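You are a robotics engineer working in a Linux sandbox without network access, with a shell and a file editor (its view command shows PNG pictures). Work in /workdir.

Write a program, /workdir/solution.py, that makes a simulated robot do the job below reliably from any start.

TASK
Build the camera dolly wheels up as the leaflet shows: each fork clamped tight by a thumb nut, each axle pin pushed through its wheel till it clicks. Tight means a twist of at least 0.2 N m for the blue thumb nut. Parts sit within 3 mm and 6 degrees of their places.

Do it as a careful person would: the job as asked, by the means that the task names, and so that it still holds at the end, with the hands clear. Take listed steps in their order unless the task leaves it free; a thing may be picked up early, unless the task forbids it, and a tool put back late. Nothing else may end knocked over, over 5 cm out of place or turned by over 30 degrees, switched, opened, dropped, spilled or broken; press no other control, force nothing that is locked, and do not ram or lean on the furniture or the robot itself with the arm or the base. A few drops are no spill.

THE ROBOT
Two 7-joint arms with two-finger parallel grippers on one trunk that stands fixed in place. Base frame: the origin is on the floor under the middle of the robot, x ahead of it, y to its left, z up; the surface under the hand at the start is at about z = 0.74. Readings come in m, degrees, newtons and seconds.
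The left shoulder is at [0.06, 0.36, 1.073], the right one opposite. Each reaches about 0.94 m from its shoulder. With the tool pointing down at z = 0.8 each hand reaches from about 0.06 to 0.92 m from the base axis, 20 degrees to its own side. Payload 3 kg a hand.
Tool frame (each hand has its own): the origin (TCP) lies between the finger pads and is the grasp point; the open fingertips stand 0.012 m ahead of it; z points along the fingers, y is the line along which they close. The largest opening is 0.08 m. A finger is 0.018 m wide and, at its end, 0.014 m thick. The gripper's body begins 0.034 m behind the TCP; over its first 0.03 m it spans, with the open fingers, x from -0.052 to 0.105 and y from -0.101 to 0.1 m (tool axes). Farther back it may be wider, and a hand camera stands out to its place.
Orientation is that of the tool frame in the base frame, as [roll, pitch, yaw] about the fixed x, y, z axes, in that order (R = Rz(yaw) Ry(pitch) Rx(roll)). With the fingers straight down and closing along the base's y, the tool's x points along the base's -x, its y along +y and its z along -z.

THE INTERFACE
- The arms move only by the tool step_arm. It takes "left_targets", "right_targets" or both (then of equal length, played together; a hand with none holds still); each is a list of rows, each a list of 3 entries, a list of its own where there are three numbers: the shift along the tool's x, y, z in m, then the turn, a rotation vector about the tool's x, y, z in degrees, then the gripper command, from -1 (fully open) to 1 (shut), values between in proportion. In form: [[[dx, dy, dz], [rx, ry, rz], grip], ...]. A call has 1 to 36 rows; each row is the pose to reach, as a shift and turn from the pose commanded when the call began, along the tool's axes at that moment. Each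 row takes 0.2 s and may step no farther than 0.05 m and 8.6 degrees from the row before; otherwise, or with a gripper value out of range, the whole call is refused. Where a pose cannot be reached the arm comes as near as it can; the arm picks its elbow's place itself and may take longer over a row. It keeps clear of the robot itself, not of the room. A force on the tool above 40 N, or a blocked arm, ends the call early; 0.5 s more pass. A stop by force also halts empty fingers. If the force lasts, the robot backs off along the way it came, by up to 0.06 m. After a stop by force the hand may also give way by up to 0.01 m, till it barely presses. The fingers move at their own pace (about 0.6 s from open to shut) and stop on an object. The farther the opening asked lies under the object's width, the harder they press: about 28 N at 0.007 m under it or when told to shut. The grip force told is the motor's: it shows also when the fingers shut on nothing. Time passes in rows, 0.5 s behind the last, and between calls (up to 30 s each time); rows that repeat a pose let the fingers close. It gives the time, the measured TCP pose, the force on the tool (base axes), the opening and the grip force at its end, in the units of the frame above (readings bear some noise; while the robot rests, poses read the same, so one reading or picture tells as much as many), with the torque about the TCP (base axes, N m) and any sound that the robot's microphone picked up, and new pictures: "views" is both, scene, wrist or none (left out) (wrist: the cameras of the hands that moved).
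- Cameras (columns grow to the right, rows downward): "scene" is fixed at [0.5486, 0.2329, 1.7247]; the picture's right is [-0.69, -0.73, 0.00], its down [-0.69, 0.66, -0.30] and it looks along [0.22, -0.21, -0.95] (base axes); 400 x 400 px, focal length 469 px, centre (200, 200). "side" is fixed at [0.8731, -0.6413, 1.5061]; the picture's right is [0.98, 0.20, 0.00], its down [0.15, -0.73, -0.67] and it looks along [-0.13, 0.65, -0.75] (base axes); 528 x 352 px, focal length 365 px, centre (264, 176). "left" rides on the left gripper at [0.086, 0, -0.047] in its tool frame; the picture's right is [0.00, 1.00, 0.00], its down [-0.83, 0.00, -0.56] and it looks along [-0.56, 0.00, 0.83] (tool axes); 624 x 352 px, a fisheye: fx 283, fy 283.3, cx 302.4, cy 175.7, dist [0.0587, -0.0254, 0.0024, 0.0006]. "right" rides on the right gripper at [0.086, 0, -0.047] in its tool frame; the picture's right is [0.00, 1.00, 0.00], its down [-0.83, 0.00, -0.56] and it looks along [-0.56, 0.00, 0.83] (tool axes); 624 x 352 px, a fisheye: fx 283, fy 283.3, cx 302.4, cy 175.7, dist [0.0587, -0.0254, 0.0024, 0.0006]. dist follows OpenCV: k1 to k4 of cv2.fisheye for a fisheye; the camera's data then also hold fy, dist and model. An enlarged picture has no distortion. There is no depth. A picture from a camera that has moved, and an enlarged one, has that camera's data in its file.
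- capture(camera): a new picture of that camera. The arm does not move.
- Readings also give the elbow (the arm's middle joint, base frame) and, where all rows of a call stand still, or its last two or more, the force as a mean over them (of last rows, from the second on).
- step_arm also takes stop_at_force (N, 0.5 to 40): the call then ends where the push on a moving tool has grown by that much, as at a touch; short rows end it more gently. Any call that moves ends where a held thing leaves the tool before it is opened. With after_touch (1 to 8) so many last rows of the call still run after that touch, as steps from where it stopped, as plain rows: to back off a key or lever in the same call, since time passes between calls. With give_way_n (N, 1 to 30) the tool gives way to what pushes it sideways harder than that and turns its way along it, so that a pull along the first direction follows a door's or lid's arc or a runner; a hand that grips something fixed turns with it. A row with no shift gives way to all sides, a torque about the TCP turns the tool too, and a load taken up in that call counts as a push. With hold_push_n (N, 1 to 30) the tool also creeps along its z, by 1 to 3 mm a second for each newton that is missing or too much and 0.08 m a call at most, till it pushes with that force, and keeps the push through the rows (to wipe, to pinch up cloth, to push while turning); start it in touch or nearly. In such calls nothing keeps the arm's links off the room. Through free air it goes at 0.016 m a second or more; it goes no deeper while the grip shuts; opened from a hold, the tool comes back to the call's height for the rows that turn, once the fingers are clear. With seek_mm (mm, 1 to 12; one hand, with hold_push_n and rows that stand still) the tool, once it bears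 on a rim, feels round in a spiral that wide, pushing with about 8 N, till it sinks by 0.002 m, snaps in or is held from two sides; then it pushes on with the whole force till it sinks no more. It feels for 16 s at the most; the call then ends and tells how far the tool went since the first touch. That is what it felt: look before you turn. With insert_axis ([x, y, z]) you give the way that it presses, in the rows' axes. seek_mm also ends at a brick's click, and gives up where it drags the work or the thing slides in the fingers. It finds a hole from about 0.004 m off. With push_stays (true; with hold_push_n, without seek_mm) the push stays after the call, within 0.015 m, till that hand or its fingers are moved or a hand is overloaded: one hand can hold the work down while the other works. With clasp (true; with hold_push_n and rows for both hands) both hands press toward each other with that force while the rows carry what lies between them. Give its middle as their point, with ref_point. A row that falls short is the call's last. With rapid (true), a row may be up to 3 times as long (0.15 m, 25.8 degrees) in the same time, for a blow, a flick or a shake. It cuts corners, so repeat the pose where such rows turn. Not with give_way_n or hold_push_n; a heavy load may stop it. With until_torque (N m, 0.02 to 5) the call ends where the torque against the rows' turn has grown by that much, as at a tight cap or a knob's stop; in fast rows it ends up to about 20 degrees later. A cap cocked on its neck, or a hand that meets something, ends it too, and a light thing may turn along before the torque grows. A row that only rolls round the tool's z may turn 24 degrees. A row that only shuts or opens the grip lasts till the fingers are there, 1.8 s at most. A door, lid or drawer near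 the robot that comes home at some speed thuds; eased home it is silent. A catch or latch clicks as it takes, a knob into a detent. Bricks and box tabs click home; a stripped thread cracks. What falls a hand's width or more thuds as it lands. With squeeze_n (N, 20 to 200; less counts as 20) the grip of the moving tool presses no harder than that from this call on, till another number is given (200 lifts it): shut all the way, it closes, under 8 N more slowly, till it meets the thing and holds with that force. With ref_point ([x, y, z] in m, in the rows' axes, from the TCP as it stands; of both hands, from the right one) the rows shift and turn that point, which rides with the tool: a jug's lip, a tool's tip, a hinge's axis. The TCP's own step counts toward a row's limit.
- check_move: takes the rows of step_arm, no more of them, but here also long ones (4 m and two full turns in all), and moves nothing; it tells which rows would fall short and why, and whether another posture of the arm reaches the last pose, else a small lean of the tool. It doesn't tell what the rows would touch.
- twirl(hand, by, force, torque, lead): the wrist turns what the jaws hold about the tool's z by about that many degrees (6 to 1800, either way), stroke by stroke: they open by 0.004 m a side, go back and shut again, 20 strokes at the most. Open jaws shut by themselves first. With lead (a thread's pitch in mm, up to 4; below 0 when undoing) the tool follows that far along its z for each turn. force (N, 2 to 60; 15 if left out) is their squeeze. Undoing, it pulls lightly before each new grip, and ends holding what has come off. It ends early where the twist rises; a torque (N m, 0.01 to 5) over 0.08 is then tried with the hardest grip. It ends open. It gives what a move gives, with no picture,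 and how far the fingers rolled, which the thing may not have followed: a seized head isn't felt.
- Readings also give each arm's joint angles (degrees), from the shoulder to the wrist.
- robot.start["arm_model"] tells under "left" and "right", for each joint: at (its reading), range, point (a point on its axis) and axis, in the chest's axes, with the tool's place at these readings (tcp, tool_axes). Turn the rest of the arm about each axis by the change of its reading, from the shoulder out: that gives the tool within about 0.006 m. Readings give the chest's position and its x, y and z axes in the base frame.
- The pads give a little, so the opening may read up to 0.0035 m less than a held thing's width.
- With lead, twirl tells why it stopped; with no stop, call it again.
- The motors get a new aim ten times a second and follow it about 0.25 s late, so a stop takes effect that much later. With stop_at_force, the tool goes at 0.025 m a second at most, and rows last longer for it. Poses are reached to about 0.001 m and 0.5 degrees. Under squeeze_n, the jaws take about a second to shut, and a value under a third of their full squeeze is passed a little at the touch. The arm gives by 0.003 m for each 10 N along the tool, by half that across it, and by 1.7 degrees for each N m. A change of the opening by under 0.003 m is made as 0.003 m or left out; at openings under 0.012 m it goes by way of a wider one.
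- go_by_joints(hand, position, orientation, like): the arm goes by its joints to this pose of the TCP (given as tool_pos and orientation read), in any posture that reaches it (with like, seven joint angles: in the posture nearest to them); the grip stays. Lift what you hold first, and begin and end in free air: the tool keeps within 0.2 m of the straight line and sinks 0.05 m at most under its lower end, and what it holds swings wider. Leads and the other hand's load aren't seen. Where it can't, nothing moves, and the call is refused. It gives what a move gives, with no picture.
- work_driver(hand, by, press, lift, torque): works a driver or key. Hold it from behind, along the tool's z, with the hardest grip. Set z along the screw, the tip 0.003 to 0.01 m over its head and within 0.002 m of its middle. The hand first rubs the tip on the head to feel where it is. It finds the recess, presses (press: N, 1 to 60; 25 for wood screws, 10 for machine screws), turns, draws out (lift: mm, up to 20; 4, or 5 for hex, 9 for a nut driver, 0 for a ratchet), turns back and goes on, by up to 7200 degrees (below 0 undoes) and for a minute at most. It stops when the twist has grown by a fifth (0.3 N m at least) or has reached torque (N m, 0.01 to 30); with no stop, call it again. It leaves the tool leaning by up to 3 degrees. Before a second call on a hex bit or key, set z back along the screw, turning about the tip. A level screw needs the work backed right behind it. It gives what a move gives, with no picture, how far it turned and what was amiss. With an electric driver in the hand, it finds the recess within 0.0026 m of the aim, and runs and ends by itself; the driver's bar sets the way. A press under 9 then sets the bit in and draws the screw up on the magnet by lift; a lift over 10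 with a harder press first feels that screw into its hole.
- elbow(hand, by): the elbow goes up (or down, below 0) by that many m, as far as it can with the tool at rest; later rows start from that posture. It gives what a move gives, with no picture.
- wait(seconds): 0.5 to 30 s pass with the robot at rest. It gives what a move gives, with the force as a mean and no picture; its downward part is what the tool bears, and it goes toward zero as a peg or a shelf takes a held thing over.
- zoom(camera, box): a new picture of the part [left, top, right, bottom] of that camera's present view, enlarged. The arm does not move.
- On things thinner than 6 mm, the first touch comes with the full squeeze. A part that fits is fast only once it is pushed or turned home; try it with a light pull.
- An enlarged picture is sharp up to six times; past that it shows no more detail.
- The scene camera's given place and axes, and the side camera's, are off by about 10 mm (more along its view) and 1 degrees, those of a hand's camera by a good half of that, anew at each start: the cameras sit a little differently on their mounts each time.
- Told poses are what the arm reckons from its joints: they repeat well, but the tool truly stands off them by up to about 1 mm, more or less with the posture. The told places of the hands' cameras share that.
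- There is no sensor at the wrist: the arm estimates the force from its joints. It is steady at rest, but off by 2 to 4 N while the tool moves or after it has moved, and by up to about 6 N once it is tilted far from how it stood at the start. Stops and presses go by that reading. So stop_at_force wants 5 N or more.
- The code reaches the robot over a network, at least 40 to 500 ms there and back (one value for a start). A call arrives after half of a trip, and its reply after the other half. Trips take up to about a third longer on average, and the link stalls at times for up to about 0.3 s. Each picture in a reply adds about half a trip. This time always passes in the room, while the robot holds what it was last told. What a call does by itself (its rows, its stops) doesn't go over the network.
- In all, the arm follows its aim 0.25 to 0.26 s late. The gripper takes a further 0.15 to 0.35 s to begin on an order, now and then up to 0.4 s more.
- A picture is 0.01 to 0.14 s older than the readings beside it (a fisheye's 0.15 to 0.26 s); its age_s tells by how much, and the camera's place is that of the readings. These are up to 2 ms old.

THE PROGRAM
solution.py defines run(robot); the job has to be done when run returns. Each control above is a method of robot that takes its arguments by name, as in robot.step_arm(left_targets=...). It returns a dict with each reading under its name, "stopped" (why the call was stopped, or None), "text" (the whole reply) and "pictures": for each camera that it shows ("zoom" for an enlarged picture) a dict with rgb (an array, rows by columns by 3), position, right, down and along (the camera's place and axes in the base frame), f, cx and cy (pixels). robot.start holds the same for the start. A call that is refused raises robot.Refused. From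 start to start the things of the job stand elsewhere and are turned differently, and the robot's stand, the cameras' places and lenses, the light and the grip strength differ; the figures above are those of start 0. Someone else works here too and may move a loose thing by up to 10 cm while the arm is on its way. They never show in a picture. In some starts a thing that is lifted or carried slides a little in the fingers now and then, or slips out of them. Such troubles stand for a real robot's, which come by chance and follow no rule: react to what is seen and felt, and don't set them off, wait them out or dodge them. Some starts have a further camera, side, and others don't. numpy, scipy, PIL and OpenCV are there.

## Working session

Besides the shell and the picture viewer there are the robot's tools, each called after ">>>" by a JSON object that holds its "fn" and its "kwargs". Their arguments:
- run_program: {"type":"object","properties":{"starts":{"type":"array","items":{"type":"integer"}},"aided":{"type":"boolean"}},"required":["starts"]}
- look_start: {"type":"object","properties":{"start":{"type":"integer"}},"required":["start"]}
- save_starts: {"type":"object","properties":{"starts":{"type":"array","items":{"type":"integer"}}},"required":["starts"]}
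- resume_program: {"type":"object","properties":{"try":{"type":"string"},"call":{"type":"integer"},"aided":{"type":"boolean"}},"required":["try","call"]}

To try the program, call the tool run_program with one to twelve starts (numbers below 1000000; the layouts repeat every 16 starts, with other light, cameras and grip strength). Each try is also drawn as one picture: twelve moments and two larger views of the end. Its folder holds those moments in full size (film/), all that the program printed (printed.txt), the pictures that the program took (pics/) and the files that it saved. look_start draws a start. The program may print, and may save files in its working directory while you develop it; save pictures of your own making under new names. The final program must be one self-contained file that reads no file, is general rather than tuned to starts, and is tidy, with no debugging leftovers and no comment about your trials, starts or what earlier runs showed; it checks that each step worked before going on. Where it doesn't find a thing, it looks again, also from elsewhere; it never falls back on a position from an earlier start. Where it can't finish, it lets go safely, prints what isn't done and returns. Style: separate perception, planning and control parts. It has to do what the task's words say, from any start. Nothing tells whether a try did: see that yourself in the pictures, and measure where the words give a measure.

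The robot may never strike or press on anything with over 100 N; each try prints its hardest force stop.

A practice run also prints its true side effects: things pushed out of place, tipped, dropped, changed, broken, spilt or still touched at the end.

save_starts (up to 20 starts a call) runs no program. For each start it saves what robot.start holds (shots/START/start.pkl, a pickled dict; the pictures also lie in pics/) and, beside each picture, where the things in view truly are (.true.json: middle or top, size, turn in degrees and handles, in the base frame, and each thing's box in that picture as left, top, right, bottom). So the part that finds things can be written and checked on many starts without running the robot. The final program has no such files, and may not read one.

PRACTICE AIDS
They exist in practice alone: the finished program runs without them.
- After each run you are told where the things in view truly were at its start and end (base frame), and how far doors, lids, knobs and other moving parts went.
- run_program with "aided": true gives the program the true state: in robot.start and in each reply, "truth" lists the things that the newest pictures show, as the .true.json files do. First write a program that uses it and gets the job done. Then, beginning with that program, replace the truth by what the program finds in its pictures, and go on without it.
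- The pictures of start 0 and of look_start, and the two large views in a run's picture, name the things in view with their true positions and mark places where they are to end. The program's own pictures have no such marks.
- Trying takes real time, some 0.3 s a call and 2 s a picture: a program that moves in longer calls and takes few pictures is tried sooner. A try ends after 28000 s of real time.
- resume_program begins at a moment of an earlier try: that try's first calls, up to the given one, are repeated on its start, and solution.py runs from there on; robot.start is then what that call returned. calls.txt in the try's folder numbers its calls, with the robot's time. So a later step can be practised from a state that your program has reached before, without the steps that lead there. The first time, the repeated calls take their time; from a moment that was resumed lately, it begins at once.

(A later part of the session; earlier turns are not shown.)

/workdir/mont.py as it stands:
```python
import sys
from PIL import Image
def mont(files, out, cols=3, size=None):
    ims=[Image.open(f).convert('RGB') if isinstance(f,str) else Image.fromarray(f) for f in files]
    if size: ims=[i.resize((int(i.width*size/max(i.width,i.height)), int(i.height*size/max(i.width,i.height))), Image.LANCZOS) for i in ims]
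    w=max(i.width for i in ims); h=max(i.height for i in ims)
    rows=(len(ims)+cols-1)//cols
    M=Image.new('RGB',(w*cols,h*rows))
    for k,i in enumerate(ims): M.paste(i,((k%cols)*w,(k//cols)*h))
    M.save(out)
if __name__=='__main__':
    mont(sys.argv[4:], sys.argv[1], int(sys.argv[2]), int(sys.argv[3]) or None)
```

>>> {"fn": "run_program", "kwargs": {"starts": [0], "aided": true}}

```text
start 0: the program ran to its end; ended at 45 s after 38 calls; force stops 0; side effects: none; picture: runs/005_start0/film.png
truly, at the start (base frame, m): dolly deck middle [0.801, -0.048, 0.75], turned -111.0 degrees; wheel fork middle [0.615, 0.029, 0.761], turned 96.0 degrees; dolly wheel middle [0.864, 0.289, 0.771], turned -153.0 degrees; wheel fork middle [0.62, 0.159, 0.761], turned 80.0 degrees; dolly wheel middle [0.886, 0.244, 0.771], turned -153.0 degrees; wheel fork middle [0.605, -0.089, 0.761], turned -111.0 degrees; dolly wheel middle [0.858, -0.282, 0.771], turned -153.0 degrees; wheel fork middle [0.624, -0.21, 0.761], turned -105.0 degrees; dolly wheel middle [0.881, -0.326, 0.771], turned -153.0 degrees; blue thumb nut middle [0.699, 0.16, 0.748], turned -117.0 degrees; axle pin middle [0.775, 0.221, 0.756], turned -125.0 degrees; blue thumb nut middle [0.687, 0.239, 0.748], turned -118.0 degrees; axle pin middle [0.813, 0.239, 0.756], turned -125.0 degrees; blue thumb nut middle [0.653, -0.375, 0.748], turned -97.0 degrees; axle pin middle [0.774, -0.358, 0.756], turned -124.0 degrees; blue thumb nut middle [0.666, -0.294, 0.748], turned -106.0 degrees
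truly, at the end (base frame, m): dolly deck middle [0.801, -0.048, 0.75], turned -111.0 degrees; wheel fork middle [0.615, 0.029, 0.761], turned 96.0 degrees; dolly wheel middle [0.864, 0.289, 0.771], turned -153.0 degrees; wheel fork middle [0.62, 0.159, 0.761], turned 80.0 degrees; dolly wheel middle [0.886, 0.244, 0.771], turned -153.0 degrees; wheel fork middle [0.605, -0.089, 0.761], turned -111.0 degrees; dolly wheel middle [0.858, -0.282, 0.771], turned -153.0 degrees; wheel fork middle [0.624, -0.21, 0.761], turned -105.0 degrees; dolly wheel middle [0.881, -0.326, 0.771], turned -153.0 degrees; blue thumb nut middle [0.699, 0.16, 0.748], turned -117.0 degrees; axle pin middle [0.775, 0.221, 0.756], turned -125.0 degrees; blue thumb nut middle [0.687, 0.239, 0.748], turned -118.0 degrees; axle pin middle [0.813, 0.239, 0.756], turned -125.0 degrees; blue thumb nut middle [0.653, -0.375, 0.748], turned -97.0 degrees; axle pin middle [0.774, -0.358, 0.756], turned -124.0 degrees; blue thumb nut middle [0.666, -0.294, 0.748], turned -106.0 degrees
, 0.177, 0.8737] [-179.9, -0.1, 45.1] F [-0.5, -0.3, -0.2] T [-0.02, -0.17, 0.01] w 0.08 0.0 None {}
   want [0.6384 0.1774 0.8736] [-5.6, 27.8, 24.1, 114.3, -16.9, 41.4, -106.1]
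fork t=17.2 [0.6246, 0.1597, 0.876] [179.9, -9.9, -0.1] F [0.2, -0.4, -0.2] T [-0.03, -0.18, -0.08] w 0.08 0.0 None {}
   want [0.625  0.159  0.8763] [-9.9, 25.1, 29.0, 122.4, -30.9, 29.0, -138.0]
fork t=20.5 [0.6199, 0.1139, 0.8676] [179.8, -34.1, 90.4] F [-0.4, -0.6, 0.8] T [-0.14, -0.02, 0.08] w 0.08 0.1 None {}
   want [0.62   0.1142 0.8679] [24.9, 36.4, 7.8, 96.9, -35.2, 71.0, -38.7]
fork t=23.8 [0.6365, 0.1591, 0.8759] [-180.0, -19.9, 179.8] F [0.6, -1.1, 0.8] T [0.06, 0.03, -0.06] w 0.08 0.1 None {}
   want [0.6361 0.159  0.8753] [15.2, 34.9, 2.8, 95.4, 4.6, 68.8, 15.1]
fork t=26.5 [0.6075, 0.1359, 0.8738] [179.9, -0.1, -120.1] F [1.9, -0.3, 0.5] T [0.09, 0.07, 0.01] w 0.08 0.1 None {}
   want [0.607  0.1365 0.8736] [30.6, 23.5, -8.4, 118.3, 5.6, 38.6, 78.4]
fork t=28.2 [0.6177, 0.1331, 0.8733] [179.9, -0.2, -94.6] F [0.2, -0.5, -0.4] T [0.03, -0.06, 0.04] w 0.08 0.0 None {}
   want [0.6177 0.1331 0.8736] [34.4, 25.3, -12.6, 115.9, 8.8, 39.7, 101.6]
deck t=31.4 [0.7173, -0.0474, 0.9509] [179.8, 0.0, 179.6] F [0.9, -0.2, -0.1] T [-0.04, 0.07, 0.09] w 0.08 0.1 None {}
   want [ 0.719  -0.048   0.9514] [29.5, 50.7, 4.0, 59.1, -3.5, 70.5, 32.8]
deck t=32.7 [0.7338, -0.0479, 0.9542] [-180.0, -4.1, 179.7] F [0.5, -1.2, 0.6] T [0.03, -0.08, 0.05] w 0.08 0.0 None {}
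   want [ 0.8118 -0.048   0.9672] [29.2, 64.8, 4.5, 32.5, -2.0, 86.3, 31.1]
deck t=35.2 [0.7593, 0.0233, 0.951] [-179.8, -0.2, 119.8] F [-0.8, -1.7, 0.4] T [0.28, -0.31, 0.16] w 0.08 0.0 None {}
   want [0.76   0.023  0.9514] [19.2, 52.3, 11.5, 56.9, -9.6, 71.9, -30.8]
deck t=36.8 [0.7891, 0.0258, 0.9507] [179.9, -0.1, 98.2] F [0.7, -1.2, -0.3] T [0.21, -0.17, 0.07] w 0.08 0.1 None {}
   want [0.829  0.0291 0.9514] [21.1, 67.3, 11.8, 29.8, -11.1, 83.6, -54.9]
rack t=39.4 [0.8128, 0.2955, 0.9122] [-179.9, 0.3, 109.9] F [1.3, -1.6, 0.1] T [0.14, -0.09, 0.1] w 0.08 0.0 None {}
   want [0.8134 0.2955 0.9117] [0.6, 47.9, 6.3, 70.0, -4.9, 62.4, -63.0]
rack t=42.1 [0.7822, 0.2502, 0.9112] [179.7, -0.2, -179.6] F [2.1, 1.2, 0.4] T [-0.08, 0.04, 0.09] w 0.08 0.0 None {}
   want [0.7816 0.25   0.9117] [12.6, 42.4, -5.2, 79.5, 3.8, 58.5, 7.1]
rack t=44.0 [0.8137, 0.2501, 0.9137] [179.8, -11.5, -179.7] F [2.0, -0.7, 0.9] T [0.06, 0.09, -0.07] w 0.08 0.0 None {}
   want [0.8639 0.25   0.9156] [8.8, 72.5, -3.7, 23.1, 4.8, 95.8, 7.6]
```

```bash
cd /workdir; cat > dev/showlog.py <<'EOF'
import sys,pickle; sys.path.insert(0,'/workdir')
from mont import mont
L=pickle.load(open(sys.argv[1]+'/log.pkl','rb'))
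idx=[int(i) for i in sys.argv[5:]] or range(len(L))
mont([L[i]['pic']['rgb'] for i in idx], sys.argv[2], int(sys.argv[3]), int(sys.argv[4]) or None)
EOF
python3 dev/showlog.py runs/005_start0 m1.png 4 420 0 1 2 3 4 5 6 7 8 9 10 18; python3 dev/showlog.py runs/005_start0 m2.png 3 560 11 13 14 15 16 17
python3 - <<'EOF'
import pickle,numpy as np
from scipy.spatial.transform import Rotation as Rot
L=pickle.load(open('runs/005_start0/log.pkl','rb'))
np.set_printoptions(suppress=True,precision=4)
for e in L:
    r=e['read'];p=e['pic']
    R=Rot.from_euler('xyz',r['left_orientation'],degrees=True).as_matrix()
    print(R.T@(p['position']-r['left_tool_pos']), R.T@p['along'], R.T@p['right'], p['f'],p['cx'],p['cy'],p['rgb'].shape)
EOF
```

```text
[ 0.0864 -0.0006 -0.0475] [-0.5624 -0.0004  0.8269] [0.0001 1.     0.0006] 1130.9 313.6 310.6 (624, 624, 3)
[ 0.0863 -0.0008 -0.0485] [-0.5602  0.0004  0.8283] [-0.0002  1.     -0.0007] 1130.9 313.6 310.6 (624, 624, 3)
[ 0.0858 -0.0011 -0.0477] [-0.5612  0.      0.8277] [0.0015 1.     0.001 ] 1130.9 313.6 310.6 (624, 624, 3)
[ 0.0852 -0.0009 -0.0473] [-0.5635  0.0007  0.8261] [0.0024 1.     0.0008] 1130.9 313.6 310.6 (624, 624, 3)
[ 0.0854 -0.0007 -0.0473] [-0.5622 -0.0012  0.827 ] [0.0002 1.     0.0016] 1130.9 313.6 310.6 (624, 624, 3)
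[ 0.0847  0.0001 -0.0477] [-0.5642 -0.      0.8256] [0.0019 1.     0.0014] 1130.9 313.6 310.6 (624, 624, 3)
[ 0.085   0.0003 -0.0481] [-0.5632  0.0001  0.8263] [-0.0003  1.     -0.0002] 1130.9 313.6 310.6 (624, 624, 3)
[ 0.0855 -0.0004 -0.0481] [-0.5626 -0.001   0.8268] [-0.0028  1.     -0.0007] 1130.9 313.6 310.6 (624, 624, 3)
[ 0.0864 -0.0003 -0.0468] [-0.5575  0.0008  0.8301] [0.0028 1.     0.0009] 1130.9 313.6 310.6 (624, 624, 3)
[ 0.0862  0.0008 -0.0473] [-0.5612  0.0009  0.8277] [-0.001   0.9999 -0.0018] 1130.9 313.6 310.6 (624, 624, 3)
[ 0.0859  0.0009 -0.0475] [-0.562   0.0006  0.8271] [-0.0011  0.9999 -0.0015] 1130.9 313.6 310.6 (624, 624, 3)
[ 0.0863 -0.0009 -0.0476] [-0.5621  0.0008  0.8271] [0.0026 1.     0.0008] 491.3 312.8 311.0 (624, 624, 3)
[ 0.0869 -0.0002 -0.0475] [-0.5604  0.0007  0.8283] [-0.0005  1.     -0.0012] 491.3 312.8 311.0 (624, 624, 3)
[ 0.0855 -0.0004 -0.048 ] [-0.5612  0.0015  0.8276] [0.0033 1.     0.0003] 491.3 312.8 311.0 (624, 624, 3)
[ 0.0856 -0.0009 -0.0481] [-0.5628 -0.0017  0.8266] [0.0006 1.     0.0024] 491.3 312.8 311.0 (624, 624, 3)
[ 0.0871 -0.0004 -0.0476] [-0.5603  0.0004  0.8282] [0.002  1.     0.0009] 733.5 313.1 310.9 (624, 624, 3)
[ 0.0863 -0.0002 -0.0477] [-0.5636 -0.0013  0.826 ] [-0.0001  1.      0.0015] 733.5 313.1 310.9 (624, 624, 3)
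[ 0.0866 -0.0004 -0.0471] [-0.5604  0.0008  0.8282] [ 0.0001  1.     -0.001 ] 733.5 313.1 310.9 (624, 624, 3)
[ 0.0862 -0.0002 -0.0468] [-0.5628  0.0001  0.8266] [-0.0004  1.     -0.0005] 283.0 302.4 175.7 (352, 624, 3)
```

View /workdir/m1.png

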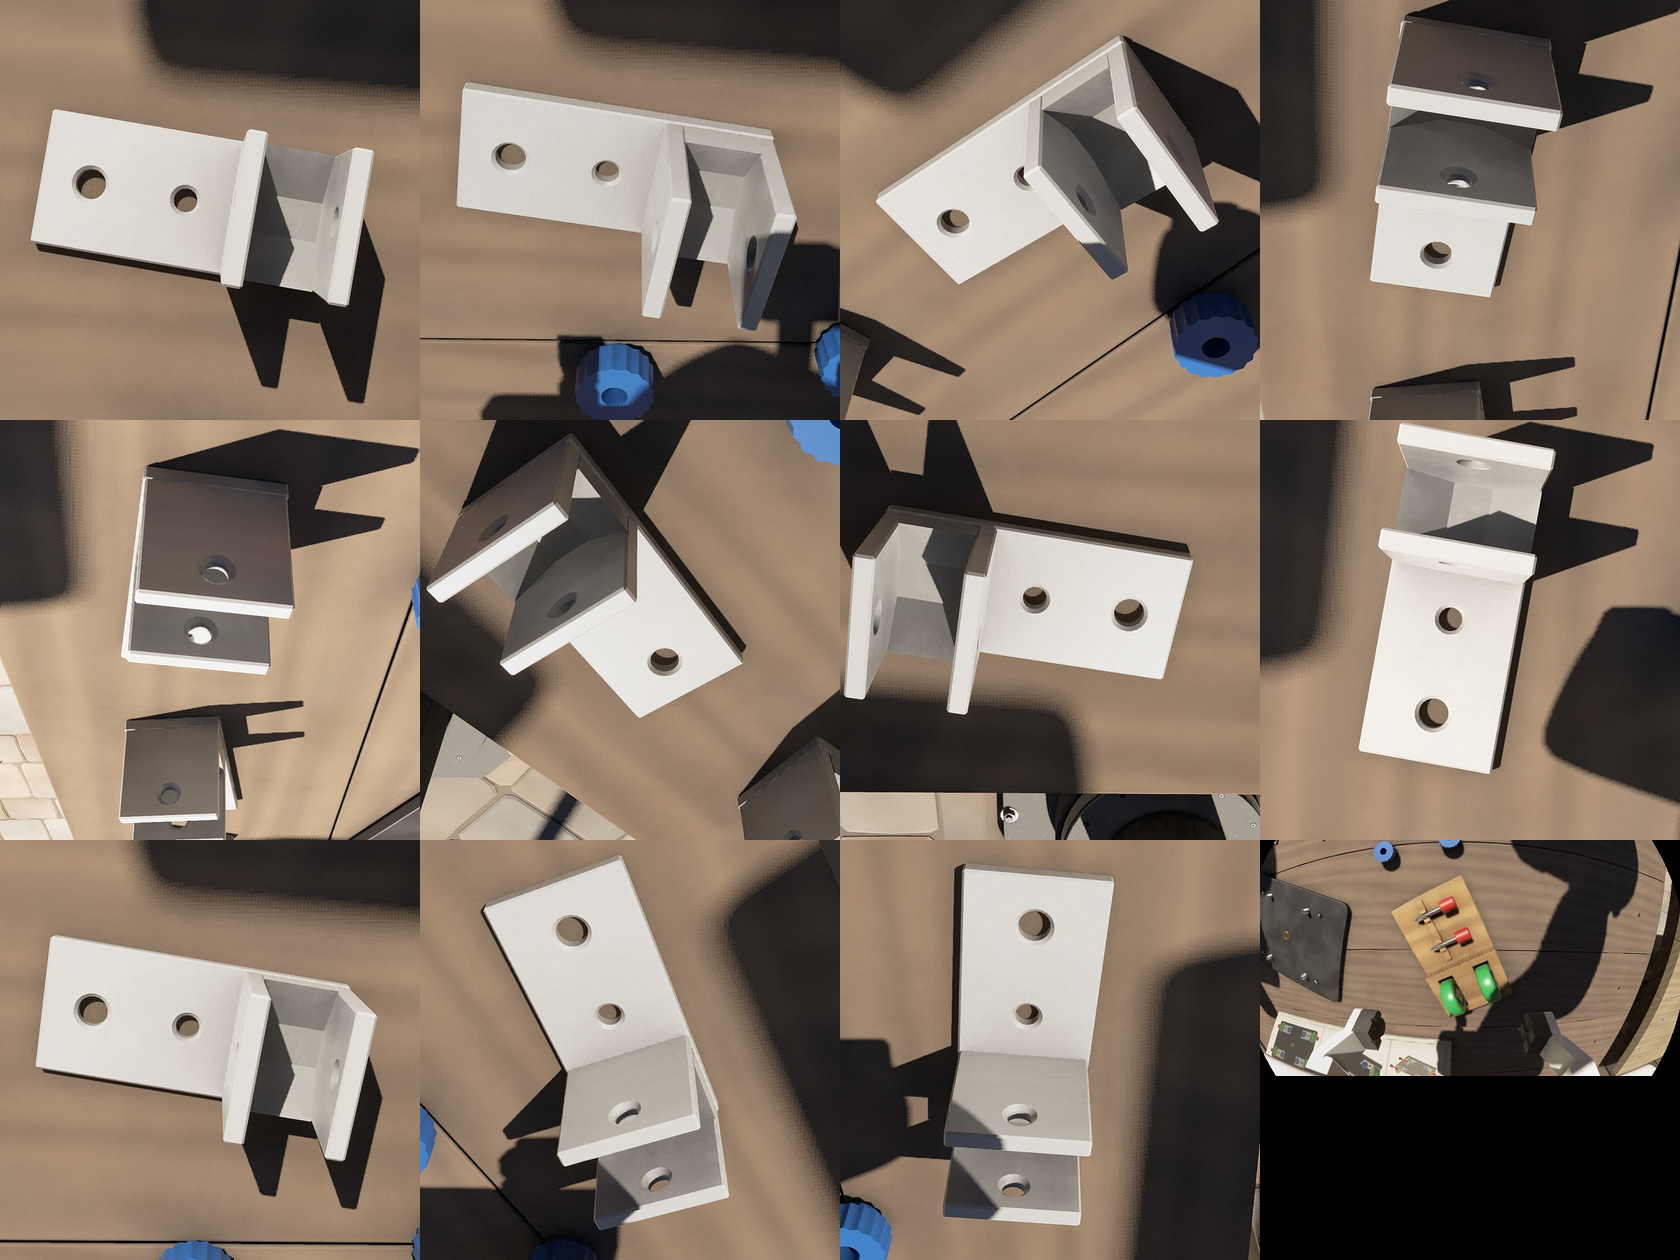

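View /workdir/m2.png

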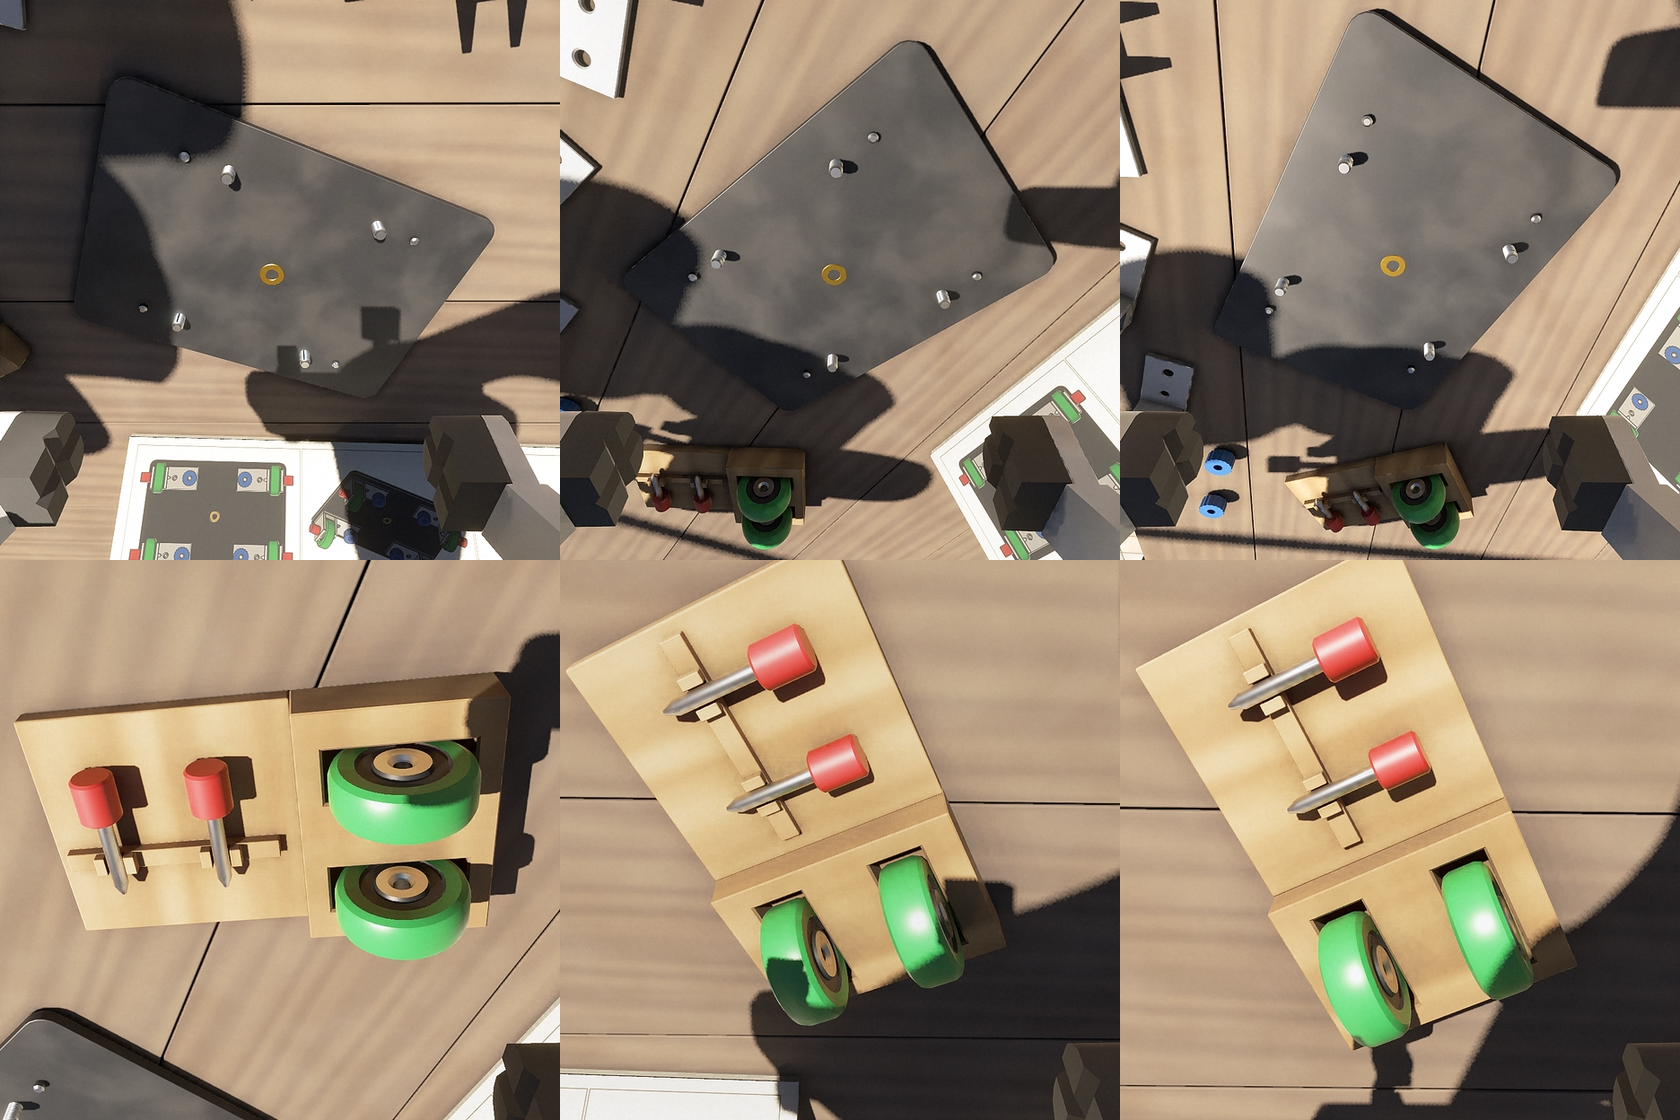

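```bash
cd /workdir; cat > dev/fit0.py <<'EOF'
import numpy as np, cv2, pickle
from scipy.spatial.transform import Rotation as Rot
from scipy.optimize import least_squares
from scipy.ndimage import map_coordinates
np.set_printoptions(suppress=True,precision=4,linewidth=150)
def camR(p):
    R=np.stack([p['right'],p['down'],p['along']],1); u,_,v=np.linalg.svd(R); return u@v
def proj(p,R,c,P):
    d=(P-c)@R; return np.stack([p['cx']+p['f']*d[:,0]/d[:,2],p['cy']+p['f']*d[:,1]/d[:,2]],1)
def line(a,b,n=14):
    t=np.linspace(.08,.92,n)[:,None]; a=np.array(a,float);b=np.array(b,float)
    return a+(b-a)*t, np.repeat(((b-a)/np.linalg.norm(b-a))[None],n,0)
def circ(c,u,v,r,n=24):
    a=np.arange(n)*2*np.pi/n; u=np.array(u,float);v=np.array(v,float)
    return np.array(c)+r*(np.cos(a)[:,None]*u+np.sin(a)[:,None]*v), -np.sin(a)[:,None]*u+np.cos(a)[:,None]*v
def hidden(P,c,boxes,eps=0.3):
    hid=np.zeros(len(P),bool); d=c-P
    for lo,hi in boxes:
        lo=np.array(lo)+eps;hi=np.array(hi)-eps
        with np.errstate(divide='ignore',invalid='ignore'):
            t1=(lo-P)/d;t2=(hi-P)/d
        tn=np.minimum(t1,t2).max(1);tf=np.maximum(t1,t2).min(1)
        hid|=(tf>np.maximum(tn,0))&(tn<1)
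    return hid
def search(img,uv,n,rng):
    s=np.arange(-rng-1,rng+1.01,0.5); X=uv[:,None,:]+s[None,:,None]*n[:,None,:]
    v=np.stack([map_coordinates(img[...,k],[X[...,1],X[...,0]],order=1,mode='nearest') for k in range(3)],-1)
    g=np.linalg.norm(v[:,2:]-v[:,:-2],axis=-1); s=s[1:-1]
    k=np.argmax((g*np.exp(-.5*(s/rng)**2))[:,1:-1],1)+1; i=np.arange(len(uv))
    a,b,c=g[i,k-1],g[i,k],g[i,k+1]
    off=s[k]+0.5*np.clip(0.5*(a-c)/(a-2*b+c-1e-9),-1,1)
    return off,b*((b>=a)&(b>=c))
EOF
cat > dev/fitfork.py <<'EOF'
import sys; sys.path.insert(0,'dev'); sys.path.insert(0,'.')
from fit0 import *
from mont import mont
L=pickle.load(open('runs/005_start0/log.pkl','rb'))[:11]
names='x0 w t xs a1 a2 b1 H zh r1 r2 r3'.split()
q0=np.array([-13,19,4,26,41,46,66,42,31,4.6,3.9,4.2])
def model(q):
    x0,w,t,xs,a1,a2,b1,H,zh,r1,r2,r3=q; x1=x0+84
    E=[]
    for z in (0,t): E+=[line([x0,-w,z],[x0,w,z]),line([x0,-w,z],[a1,-w,z]),line([x0,w,z],[a1,w,z])]
    E+=[line([x1,-w,0],[x1,w,0]),line([a1,-w,0],[x1,-w,0]),line([a1,w,0],[x1,w,0]),line([a1,-w,t],[a1,w,t])]
    for x in (a1,a2,b1,x1):
        E+=[line([x,-w,H],[x,w,H]),line([x,-w,16],[x,-w,H]),line([x,w,16],[x,w,H]),circ([x,0,zh],[0,1,0],[0,0,1],r3)]
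    for s in(-1,1): E+=[line([a1,s*w,H],[a2,s*w,H],3),line([b1,s*w,H],[x1,s*w,H],3)]
    E+=[circ([0,0,t],[1,0,0],[0,1,0],r1),circ([xs,0,t],[1,0,0],[0,1,0],r2)]
    return np.vstack([e[0] for e in E]),np.vstack([e[1] for e in E]),[([x0,-w,0],[x1,w,t]),([a1,-w,0],[a2,w,H]),([b1,-w,0],[x1,w,H])]
Rf=Rot.from_euler('z',80,degrees=True).as_matrix(); pf=np.array([620,159,740.])-Rf@[29,0,0]
imgs=[cv2.GaussianBlur(np.sqrt(e['pic']['rgb'].astype(np.float32)),(0,0),0.8) for e in L]
cams=[(Rf.T@camR(e['pic']),Rf.T@(e['pic']['position']*1000-pf)) for e in L]
def cam(i,x):
    R,c=cams[i]; dR=Rot.from_rotvec(x[3:]/200).as_matrix(); m=np.array([30,0,15.])
    return dR@R,dR@(c-m)+m+R@x[:3]
q=q0.copy(); X=np.zeros((len(L),6))
# coarse shift
for i,e in enumerate(L):
    P,T,B=model(q); R,c=cam(i,X[i]); vis=~hidden(P,c,B); uv=proj(e['pic'],R,c,P[vis]); t=proj(e['pic'],R,c,P[vis]+T[vis]*.1)-uv; t/=np.linalg.norm(t,axis=1)[:,None]; n=t[:,::-1]*[1,-1]
    g=cv2.GaussianBlur(imgs[i],(0,0),2.5).mean(2); gx=cv2.Sobel(g,-1,1,0);gy=cv2.Sobel(g,-1,0,1); best=[]
    for dx in range(-50,51,2):
        for dy in range(-50,51,2):
            u=np.clip((uv+[dx,dy]).round().astype(int),0,623); best.append((np.minimum(np.abs(gx[u[:,1],u[:,0]]*n[:,0]+gy[u[:,1],u[:,0]]*n[:,1]),3).sum(),dx,dy))
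    _,dx,dy=max(best); X[i,:2]=-np.array([dx,dy])*200/e['pic']['f']
for it,rng in enumerate([10,8,6,6,5,4,4,3,3,2,2,2]):
    P,T,B=model(q); obs=[]
    for i,e in enumerate(L):
        R,c=cam(i,X[i]); vis=np.where(~hidden(P,c,B))[0]; uv=proj(e['pic'],R,c,P[vis]); t=proj(e['pic'],R,c,P[vis]+T[vis]*.1)-uv; t/=np.linalg.norm(t,axis=1)[:,None]; n=t[:,::-1]*[1,-1]
        off,g=search(imgs[i],uv,n,rng); ok=(g>0.2)&(uv>3).all(1)&(uv<620).all(1)
        obs.append((vis[ok],(uv+off[:,None]*n)[ok],n[ok]))
    def res(x):
        P,_,_=model(x[:len(q)]); XX=x[len(q):].reshape(-1,6)
        return np.concatenate([((proj(L[i]['pic'],*cam(i,XX[i]),P[o[0]])-o[1])*o[2]).sum(1) for i,o in enumerate(obs)])
    r=least_squares(res,np.r_[q,X.ravel()],loss='cauchy',f_scale=rng/4,max_nfev=8); q=r.x[:len(q)];X=r.x[len(q):].reshape(-1,6)
print(dict(zip(names,q.round(2).tolist())),np.median(np.abs(r.fun)))
out=[]
P,T,B=model(q)
for i,e in enumerate(L):
    R,c=cam(i,X[i]); im=cv2.resize(e['pic']['rgb'],None,fx=2,fy=2,interpolation=cv2.INTER_CUBIC)
    for u in proj(e['pic'],R,c,P[~hidden(P,c,B)]): cv2.circle(im,tuple((u*2+.5).round().astype(int).tolist()),2,(255,0,0),-1)
    out.append(im)
mont([out[i] for i in (0,2,10,4)],'m1.png',2,800)
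pickle.dump(([cam(i,X[i]) for i in range(len(L))],Rf,pf),open('dev/forkcams.pkl','wb'))
# hand-eye: which told pose explains the view of the fork better
pts=np.array([[0,0,4],[71,19,42],[71,-19,0],[41,-19,42],[-13,19,0.]])
for mode in('cam','tool'):
    def res(x):
        Rw=Rot.from_rotvec(x[3:6]/200).as_matrix()@Rf; pw=pf+x[:3]; o=[]
        for i,e in enumerate(L):
            if mode=='cam': R=camR(e['pic']);c=e['pic']['position']*1000
            else:
                Rt=Rot.from_euler('xyz',e['read']['left_orientation'],degrees=True).as_matrix()
                a=np.array([-.5615,0,.8275]);R=Rt@np.stack([[0,1,0],np.cross(a,[0,1,0]),a],1); c=np.array(e['read']['left_tool_pos'])*1000+Rt@[86,0,-47.5]
            c=c+R@x[6:9]; R=R@Rot.from_rotvec(x[9:]/200).as_matrix()
            Rm,cm=cam(i,X[i])
            o.append(((pts@Rw.T+pw-c)@R-(pts-cm)@Rm).ravel())
        return np.concatenate(o)
    r=least_squares(res,np.zeros(12)); print(mode,r.x.round(2),'rms',r.fun.std()); print(r.fun.reshape(len(L),-1,3).mean(1).round(2).T)
EOF
time python3 dev/fitfork.py
```

```text
{'x0': -13.47, 'w': 18.11, 't': 3.36, 'xs': 26.19, 'a1': 40.61, 'a2': 45.66, 'b1': 65.46, 'H': 40.6, 'zh': 32.07, 'r1': 4.02, 'r2': 3.14, 'r3': 4.49} 0.28209942147915634
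cam [ -3.36  -0.05   3.5   -4.25   0.13 -14.33  12.98   2.07  -1.19  -1.42  -8.07  12.57] rms 2.6238679585923346
[[ 0.07 -1.9   0.39 -0.1   1.18  0.34  1.32 -0.73 -2.79  0.52  1.69]
 [-1.43 -0.68  0.95  0.95  1.59  1.06  0.95 -0.34  0.27 -1.7  -1.61]
 [ 8.04  3.6  -3.3  -3.76 -2.73 -3.21 -3.07 -3.53  0.5   3.6   3.86]]
tool [ -2.23   0.47   3.28  -4.09  -0.18 -13.85  12.78   2.58  -0.97  -1.33  -7.76  12.07] rms 2.6337377254721877
[[-0.19 -2.22  0.26  0.1   1.1   0.67  0.95 -0.41 -2.59  0.72  1.63]
 [-0.94 -0.29  0.9   0.99  1.27  1.44  1.06 -0.29 -0.89 -1.79 -1.45]
 [ 7.8   3.13 -3.23 -3.53 -2.8  -3.28 -3.5  -3.84  1.05  4.03  4.15]]
real	0m28.940s
user	0m37.667s
sys	0m0.519s
```

View /workdir/m1.png

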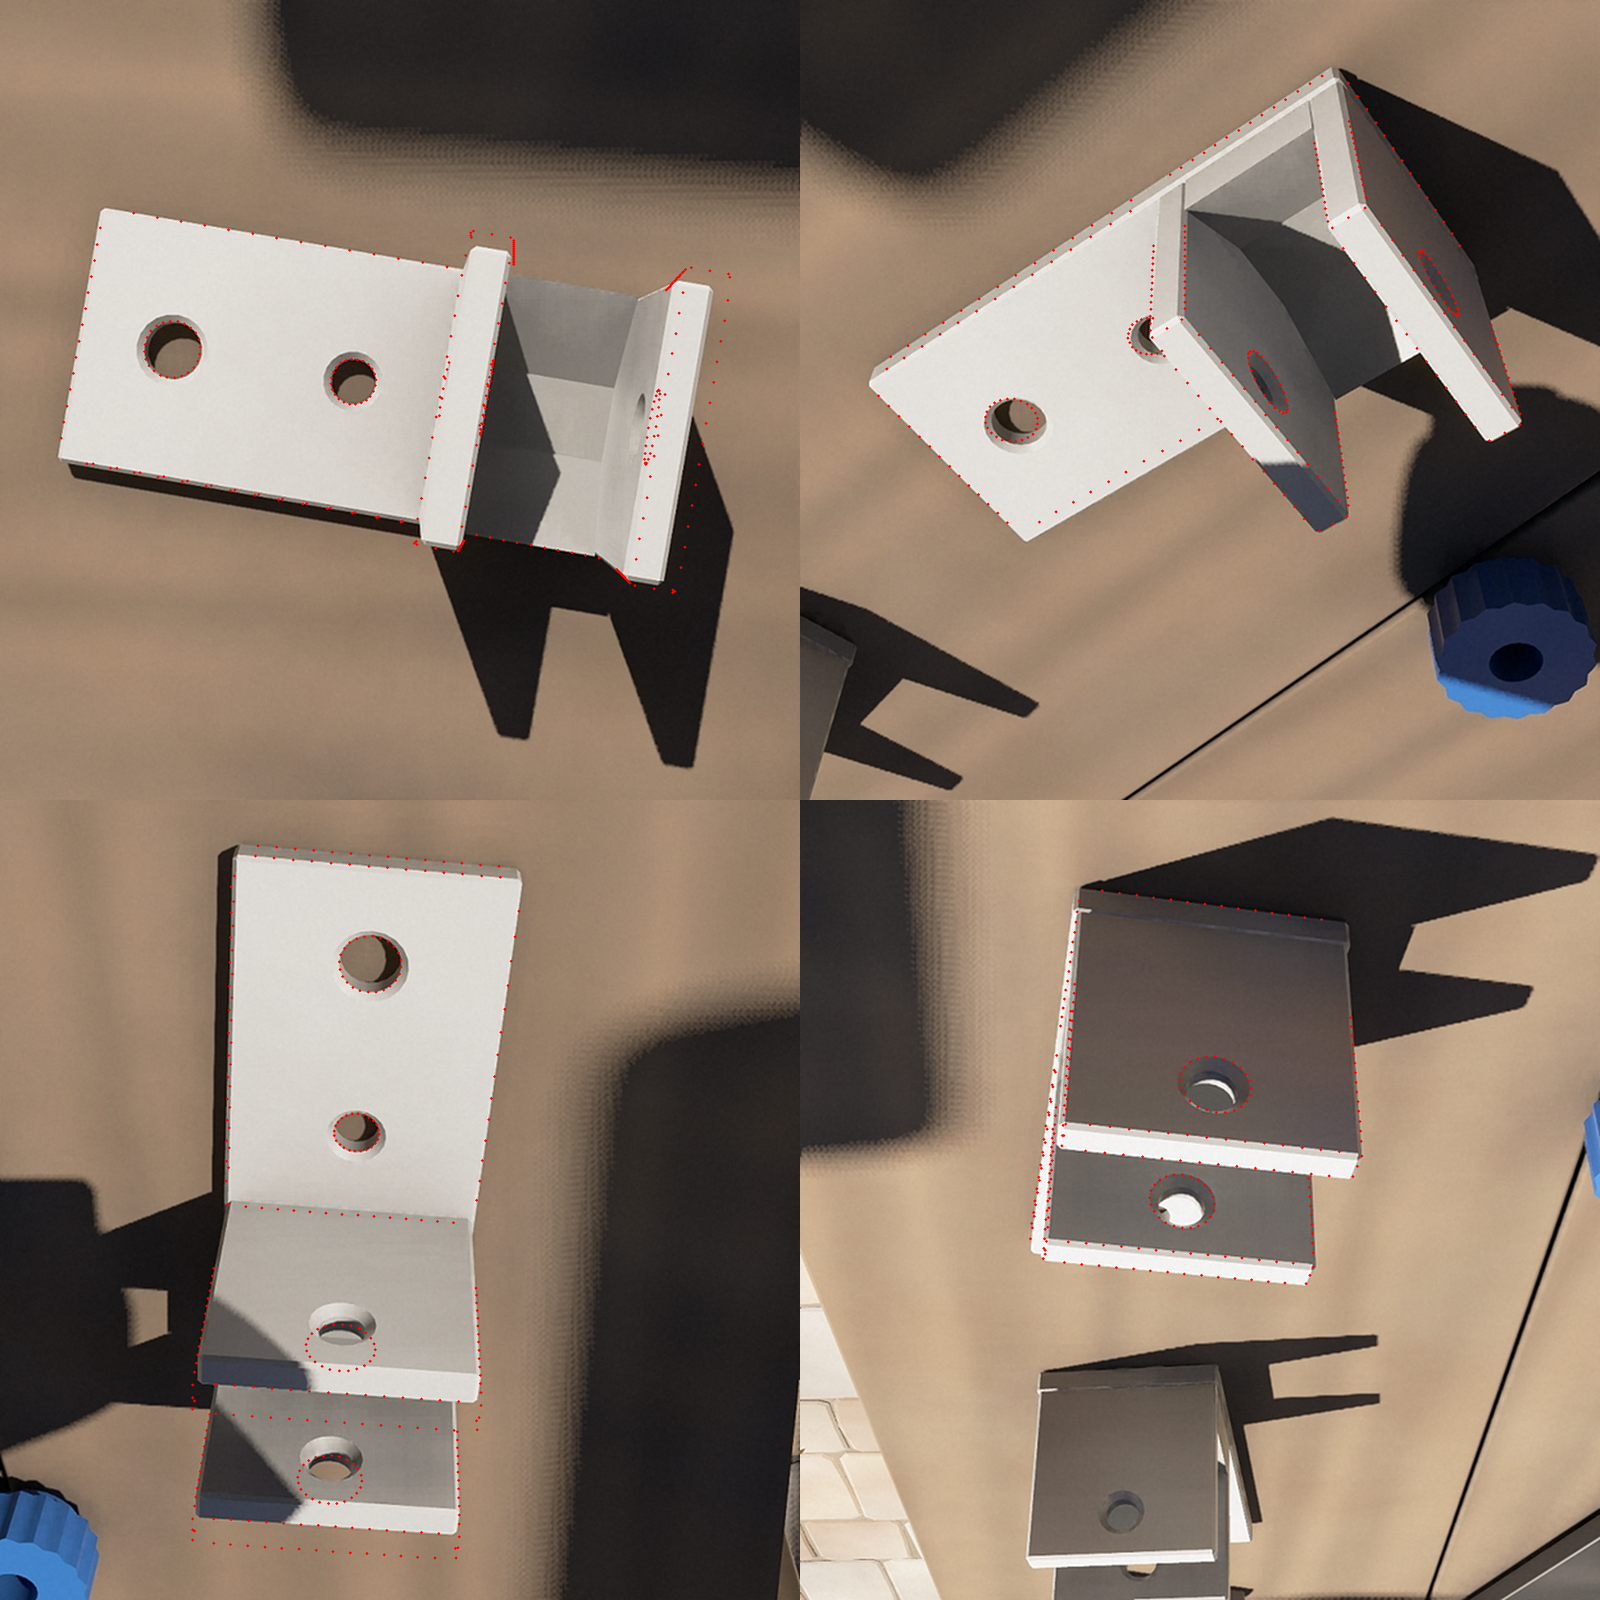

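```bash
cd /workdir; python3 - <<'EOF'
s=open('dev/fitfork.py').read()
a=s.index("Rf=Rot"); b=s.index("out=[]")
new='''
imgs=[cv2.GaussianBlur(np.sqrt(e['pic']['rgb'].astype(np.float32)),(0,0),0.8) for e in L]
MODE=sys.argv[1]
def told(e,mode):
    if mode=='cam': return camR(e['pic']),e['pic']['position']*1000
    Rt=Rot.from_euler('xyz',e['read']['left_orientation'],degrees=True).as_matrix()
    a=np.array([-.5615,0,.8275]);a/=np.linalg.norm(a);return Rt@np.stack([[0,1,0],np.cross(a,[0,1,0]),a],1), np.array(e['read']['left_tool_pos'])*1000+Rt@[86,0,-47.5]
TO=[told(e,MODE) for e in L]
def cam(i,x,G=None):
    G=GG if G is None else G
    Rf=Rot.from_euler('z',80+G[3],degrees=True).as_matrix(); pf=np.array([620,159,740.])+G[:3]-Rf@[29,0,0]
    R,c=TO[i]; c=c+R@G[4:7]+x[:3]; R=R@Rot.from_rotvec((G[7:10]+x[3:])/200).as_matrix()
    return Rf.T@R,Rf.T@(c-pf)
def corners(q):
    x0,w,t,xs,a1,a2,b1,H,zh,r1,r2,r3,x1,ww=q
    return np.array([[x0,-w,t],[x0,w,t]]+[[x,s*ww,H] for x in(a1,a2,b1,x1) for s in(-1,1)])
clicks={0:[(104,209),(59,459),(474,247),(424,543),(510,252),(459,548),(677,281),(625,578),(712,287),(662,584)],
2:[(70,382),(225,541),(355,338),(518,532),(381,318),(548,512),(505,223),(690,441),(535,203),(720,422)],
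10:[(236,57),(521,81),(200,555),(475,571),(200,586),(477,602),(199,687),(456,703),(198,718),(457,734)],
4:[None,None,(244,461),(508,484),(243,439),(513,463),(259,347),(555,378),(259,323),(561,353)]}
q=q0.copy(); X=np.zeros((len(L),6)); GG=np.zeros(10)
def res(x):
    o=[]
    for i,cl in clicks.items():
        uv=proj(L[i]['pic'],*cam(i,np.zeros(6),x[len(q):]),corners(x[:len(q)]))
        for k,c in enumerate(cl):
            if c is not None:
                k2=k if i==4 or i==10 and False else k
                c=np.array(c)*.78; kk=k//2*2; o.append(min([uv[kk]-c,uv[kk+1]-c],key=np.linalg.norm))
    return np.r_[np.concatenate(o),(x[:len(q)]-q0)*.3,x[len(q):]*.2]
r=least_squares(res,np.r_[q,GG]); q=r.x[:len(q)];GG=r.x[len(q):]; print(q,GG,r.fun.std())
for it,rng in enumerate([8,6,5,4,3,3,2,2]):
    P,T,B=model(q); obs=[]
    for i,e in enumerate(L):
        R,c=cam(i,X[i]); vis=np.where(~hidden(P,c,B))[0]; uv=proj(e['pic'],R,c,P[vis]); t=proj(e['pic'],R,c,P[vis]+T[vis]*.1)-uv; t/=np.linalg.norm(t,axis=1)[:,None]; n=t[:,::-1]*[1,-1]
        off,g=search(imgs[i],uv,n,rng); ok=(g>0.15)&(uv>3).all(1)&(uv<620).all(1)
        obs.append((vis[ok],(uv+off[:,None]*n)[ok],n[ok]))
    nq=len(q)
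    def res(x):
        P,_,_=model(x[:nq]); XX=x[nq+10:].reshape(-1,6)
        e=np.concatenate([((proj(L[i]['pic'],*cam(i,XX[i],x[nq:nq+10]),P[o[0]])-o[1])*o[2]).sum(1) for i,o in enumerate(obs)])
        sc=rng/4; e=np.sign(e)*sc*np.sqrt(np.log1p((e/sc)**2))
        return np.r_[e,XX.ravel()*2,(x[:nq]-q0)*.1]
    r=least_squares(res,np.r_[q,GG,X.ravel()],max_nfev=6); q=r.x[:nq];GG=r.x[nq:nq+10];X=r.x[nq+10:].reshape(-1,6)
print(dict(zip(names,q.round(2).tolist())),np.median(np.abs(r.fun)),r.cost); print(GG); print(X.round(2).T, X.std(0))
'''
s=s[:a]+new+s[b:s.index('pickle.dump')]
s=s.replace("r1 r2 r3'","r1 r2 r3 x1 ww'").replace("q0=np.array([-13,19,4,26,41,46,66,42,31,4.6,3.9,4.2])","q0=np.array([-14,19,4,26,40,45,65,41,31,5,4,4.5,70,18.5])")
s=s.replace("x0,w,t,xs,a1,a2,b1,H,zh,r1,r2,r3=q; x1=x0+84","x0,w,t,xs,a1,a2,b1,H,zh,r1,r2,r3,x1,ww=q")
s=s.replace("line([x,-w,H],[x,w,H]),line([x,-w,16],[x,-w,H]),line([x,w,16],[x,w,H])","line([x,-ww,H],[x,ww,H]),line([x,-ww,16],[x,-ww,H]),line([x,ww,16],[x,ww,H])")
s=s.replace("line([a1,s*w,H],[a2,s*w,H],3),line([b1,s*w,H],[x1,s*w,H],3)","line([a1,s*ww,H],[a2,s*ww,H],3),line([b1,s*ww,H],[x1,s*ww,H],3)")
s=s.replace("([a1,-w,0],[a2,w,H]),([b1,-w,0],[x1,w,H])","([a1,-ww,0],[a2,ww,H]),([b1,-ww,0],[x1,ww,H])")
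open('dev/fitfork2.py','w').write(s)
EOF
export OMP_NUM_THREADS=1; (python3 dev/fitfork2.py tool > o1.txt &  python3 dev/fitfork2.py cam >o2.txt; wait); cat o1.txt o2.txt
```

```text
[-13.6963  18.6304   4.5812  26.      40.5502  45.1819  64.9583  40.571   31.       5.       4.       4.5     69.5525  18.2779] [ 0.6241  1.1365  0.3403  0.2016 10.537   2.9686 -2.6716 -0.1575 -4.6234  0.3611] 2.7480385400135727
{'x0': -14.7, 'w': 19.87, 't': 3.48, 'xs': 28.08, 'a1': 41.59, 'a2': 46.87, 'b1': 67.58, 'H': 41.81, 'zh': 33.04, 'r1': 4.37, 'r2': 3.43, 'r3': 4.7, 'x1': 72.87, 'ww': 18.71} 0.15208769628757232 125.53600964075696
[  0.566    0.1632   0.0318   0.4801   7.3073   3.434  -11.6725   0.3762  -0.9086  -1.2026]
[[ 0.16 -0.04 -0.09  0.05 -0.25  0.13  0.12  0.17 -0.13 -0.16  0.03]
 [-0.06  0.23 -0.19 -0.02 -0.12 -0.08  0.18  0.16 -0.02  0.   -0.1 ]
 [-0.57  0.41  0.07 -0.46 -0.08  0.15  0.17  0.04 -0.12  0.17  0.22]
 [-0.03 -0.2  -0.09 -0.18  0.11  0.16  0.04 -0.1   0.07  0.13  0.1 ]
 [ 0.19 -0.24  0.09  0.16 -0.05 -0.    0.02  0.06 -0.11 -0.11 -0.  ]
 [ 0.06  0.01  0.11 -0.02  0.05  0.06  0.1   0.06 -0.04 -0.21 -0.18]] [0.1369 0.1277 0.2784 0.1213 0.1194 0.1023]
[-13.414   18.4803   4.7459  26.      40.5078  45.1079  64.7437  40.1798  31.       5.       4.       4.5     69.3049  18.1487] [-0.4486  0.6495 -0.1665 -0.3538 11.4998  2.2175 -0.7108 -0.0252 -5.6128  2.0402] 2.832817047977595
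{'x0': -14.58, 'w': 19.71, 't': 3.42, 'xs': 27.85, 'a1': 41.26, 'a2': 46.49, 'b1': 67.04, 'H': 41.46, 'zh': 32.76, 'r1': 4.33, 'r2': 3.41, 'r3': 4.67, 'x1': 72.28, 'ww': 18.57} 0.16177968068964868 133.11831456650623
[ -0.3116  -0.0682   0.4299   0.4627   7.2384   3.1504 -10.2324   0.5024  -0.9707  -1.1171]
[[-0.05  0.02  0.03  0.03 -0.36  0.11  0.07 -0.1   0.31 -0.12  0.07]
 [ 0.09  0.52 -0.02 -0.11 -0.19  0.14 -0.03  0.25 -0.09 -0.21 -0.34]
 [-0.76 -0.13  0.09 -0.2   0.03  0.04 -0.22 -0.23  0.45  0.51  0.42]
 [ 0.14 -0.2  -0.18  0.13 -0.12  0.49  0.17  0.01 -0.58  0.02  0.12]
 [ 0.35 -0.18  0.11  0.05  0.15 -0.13  0.09  0.13 -0.27 -0.27 -0.03]
 [ 0.12 -0.13  0.3   0.3   0.18  0.34 -0.02 -0.47  0.4  -0.55 -0.48]] [0.1598 0.2302 0.3543 0.2606 0.187  0.3396]
```

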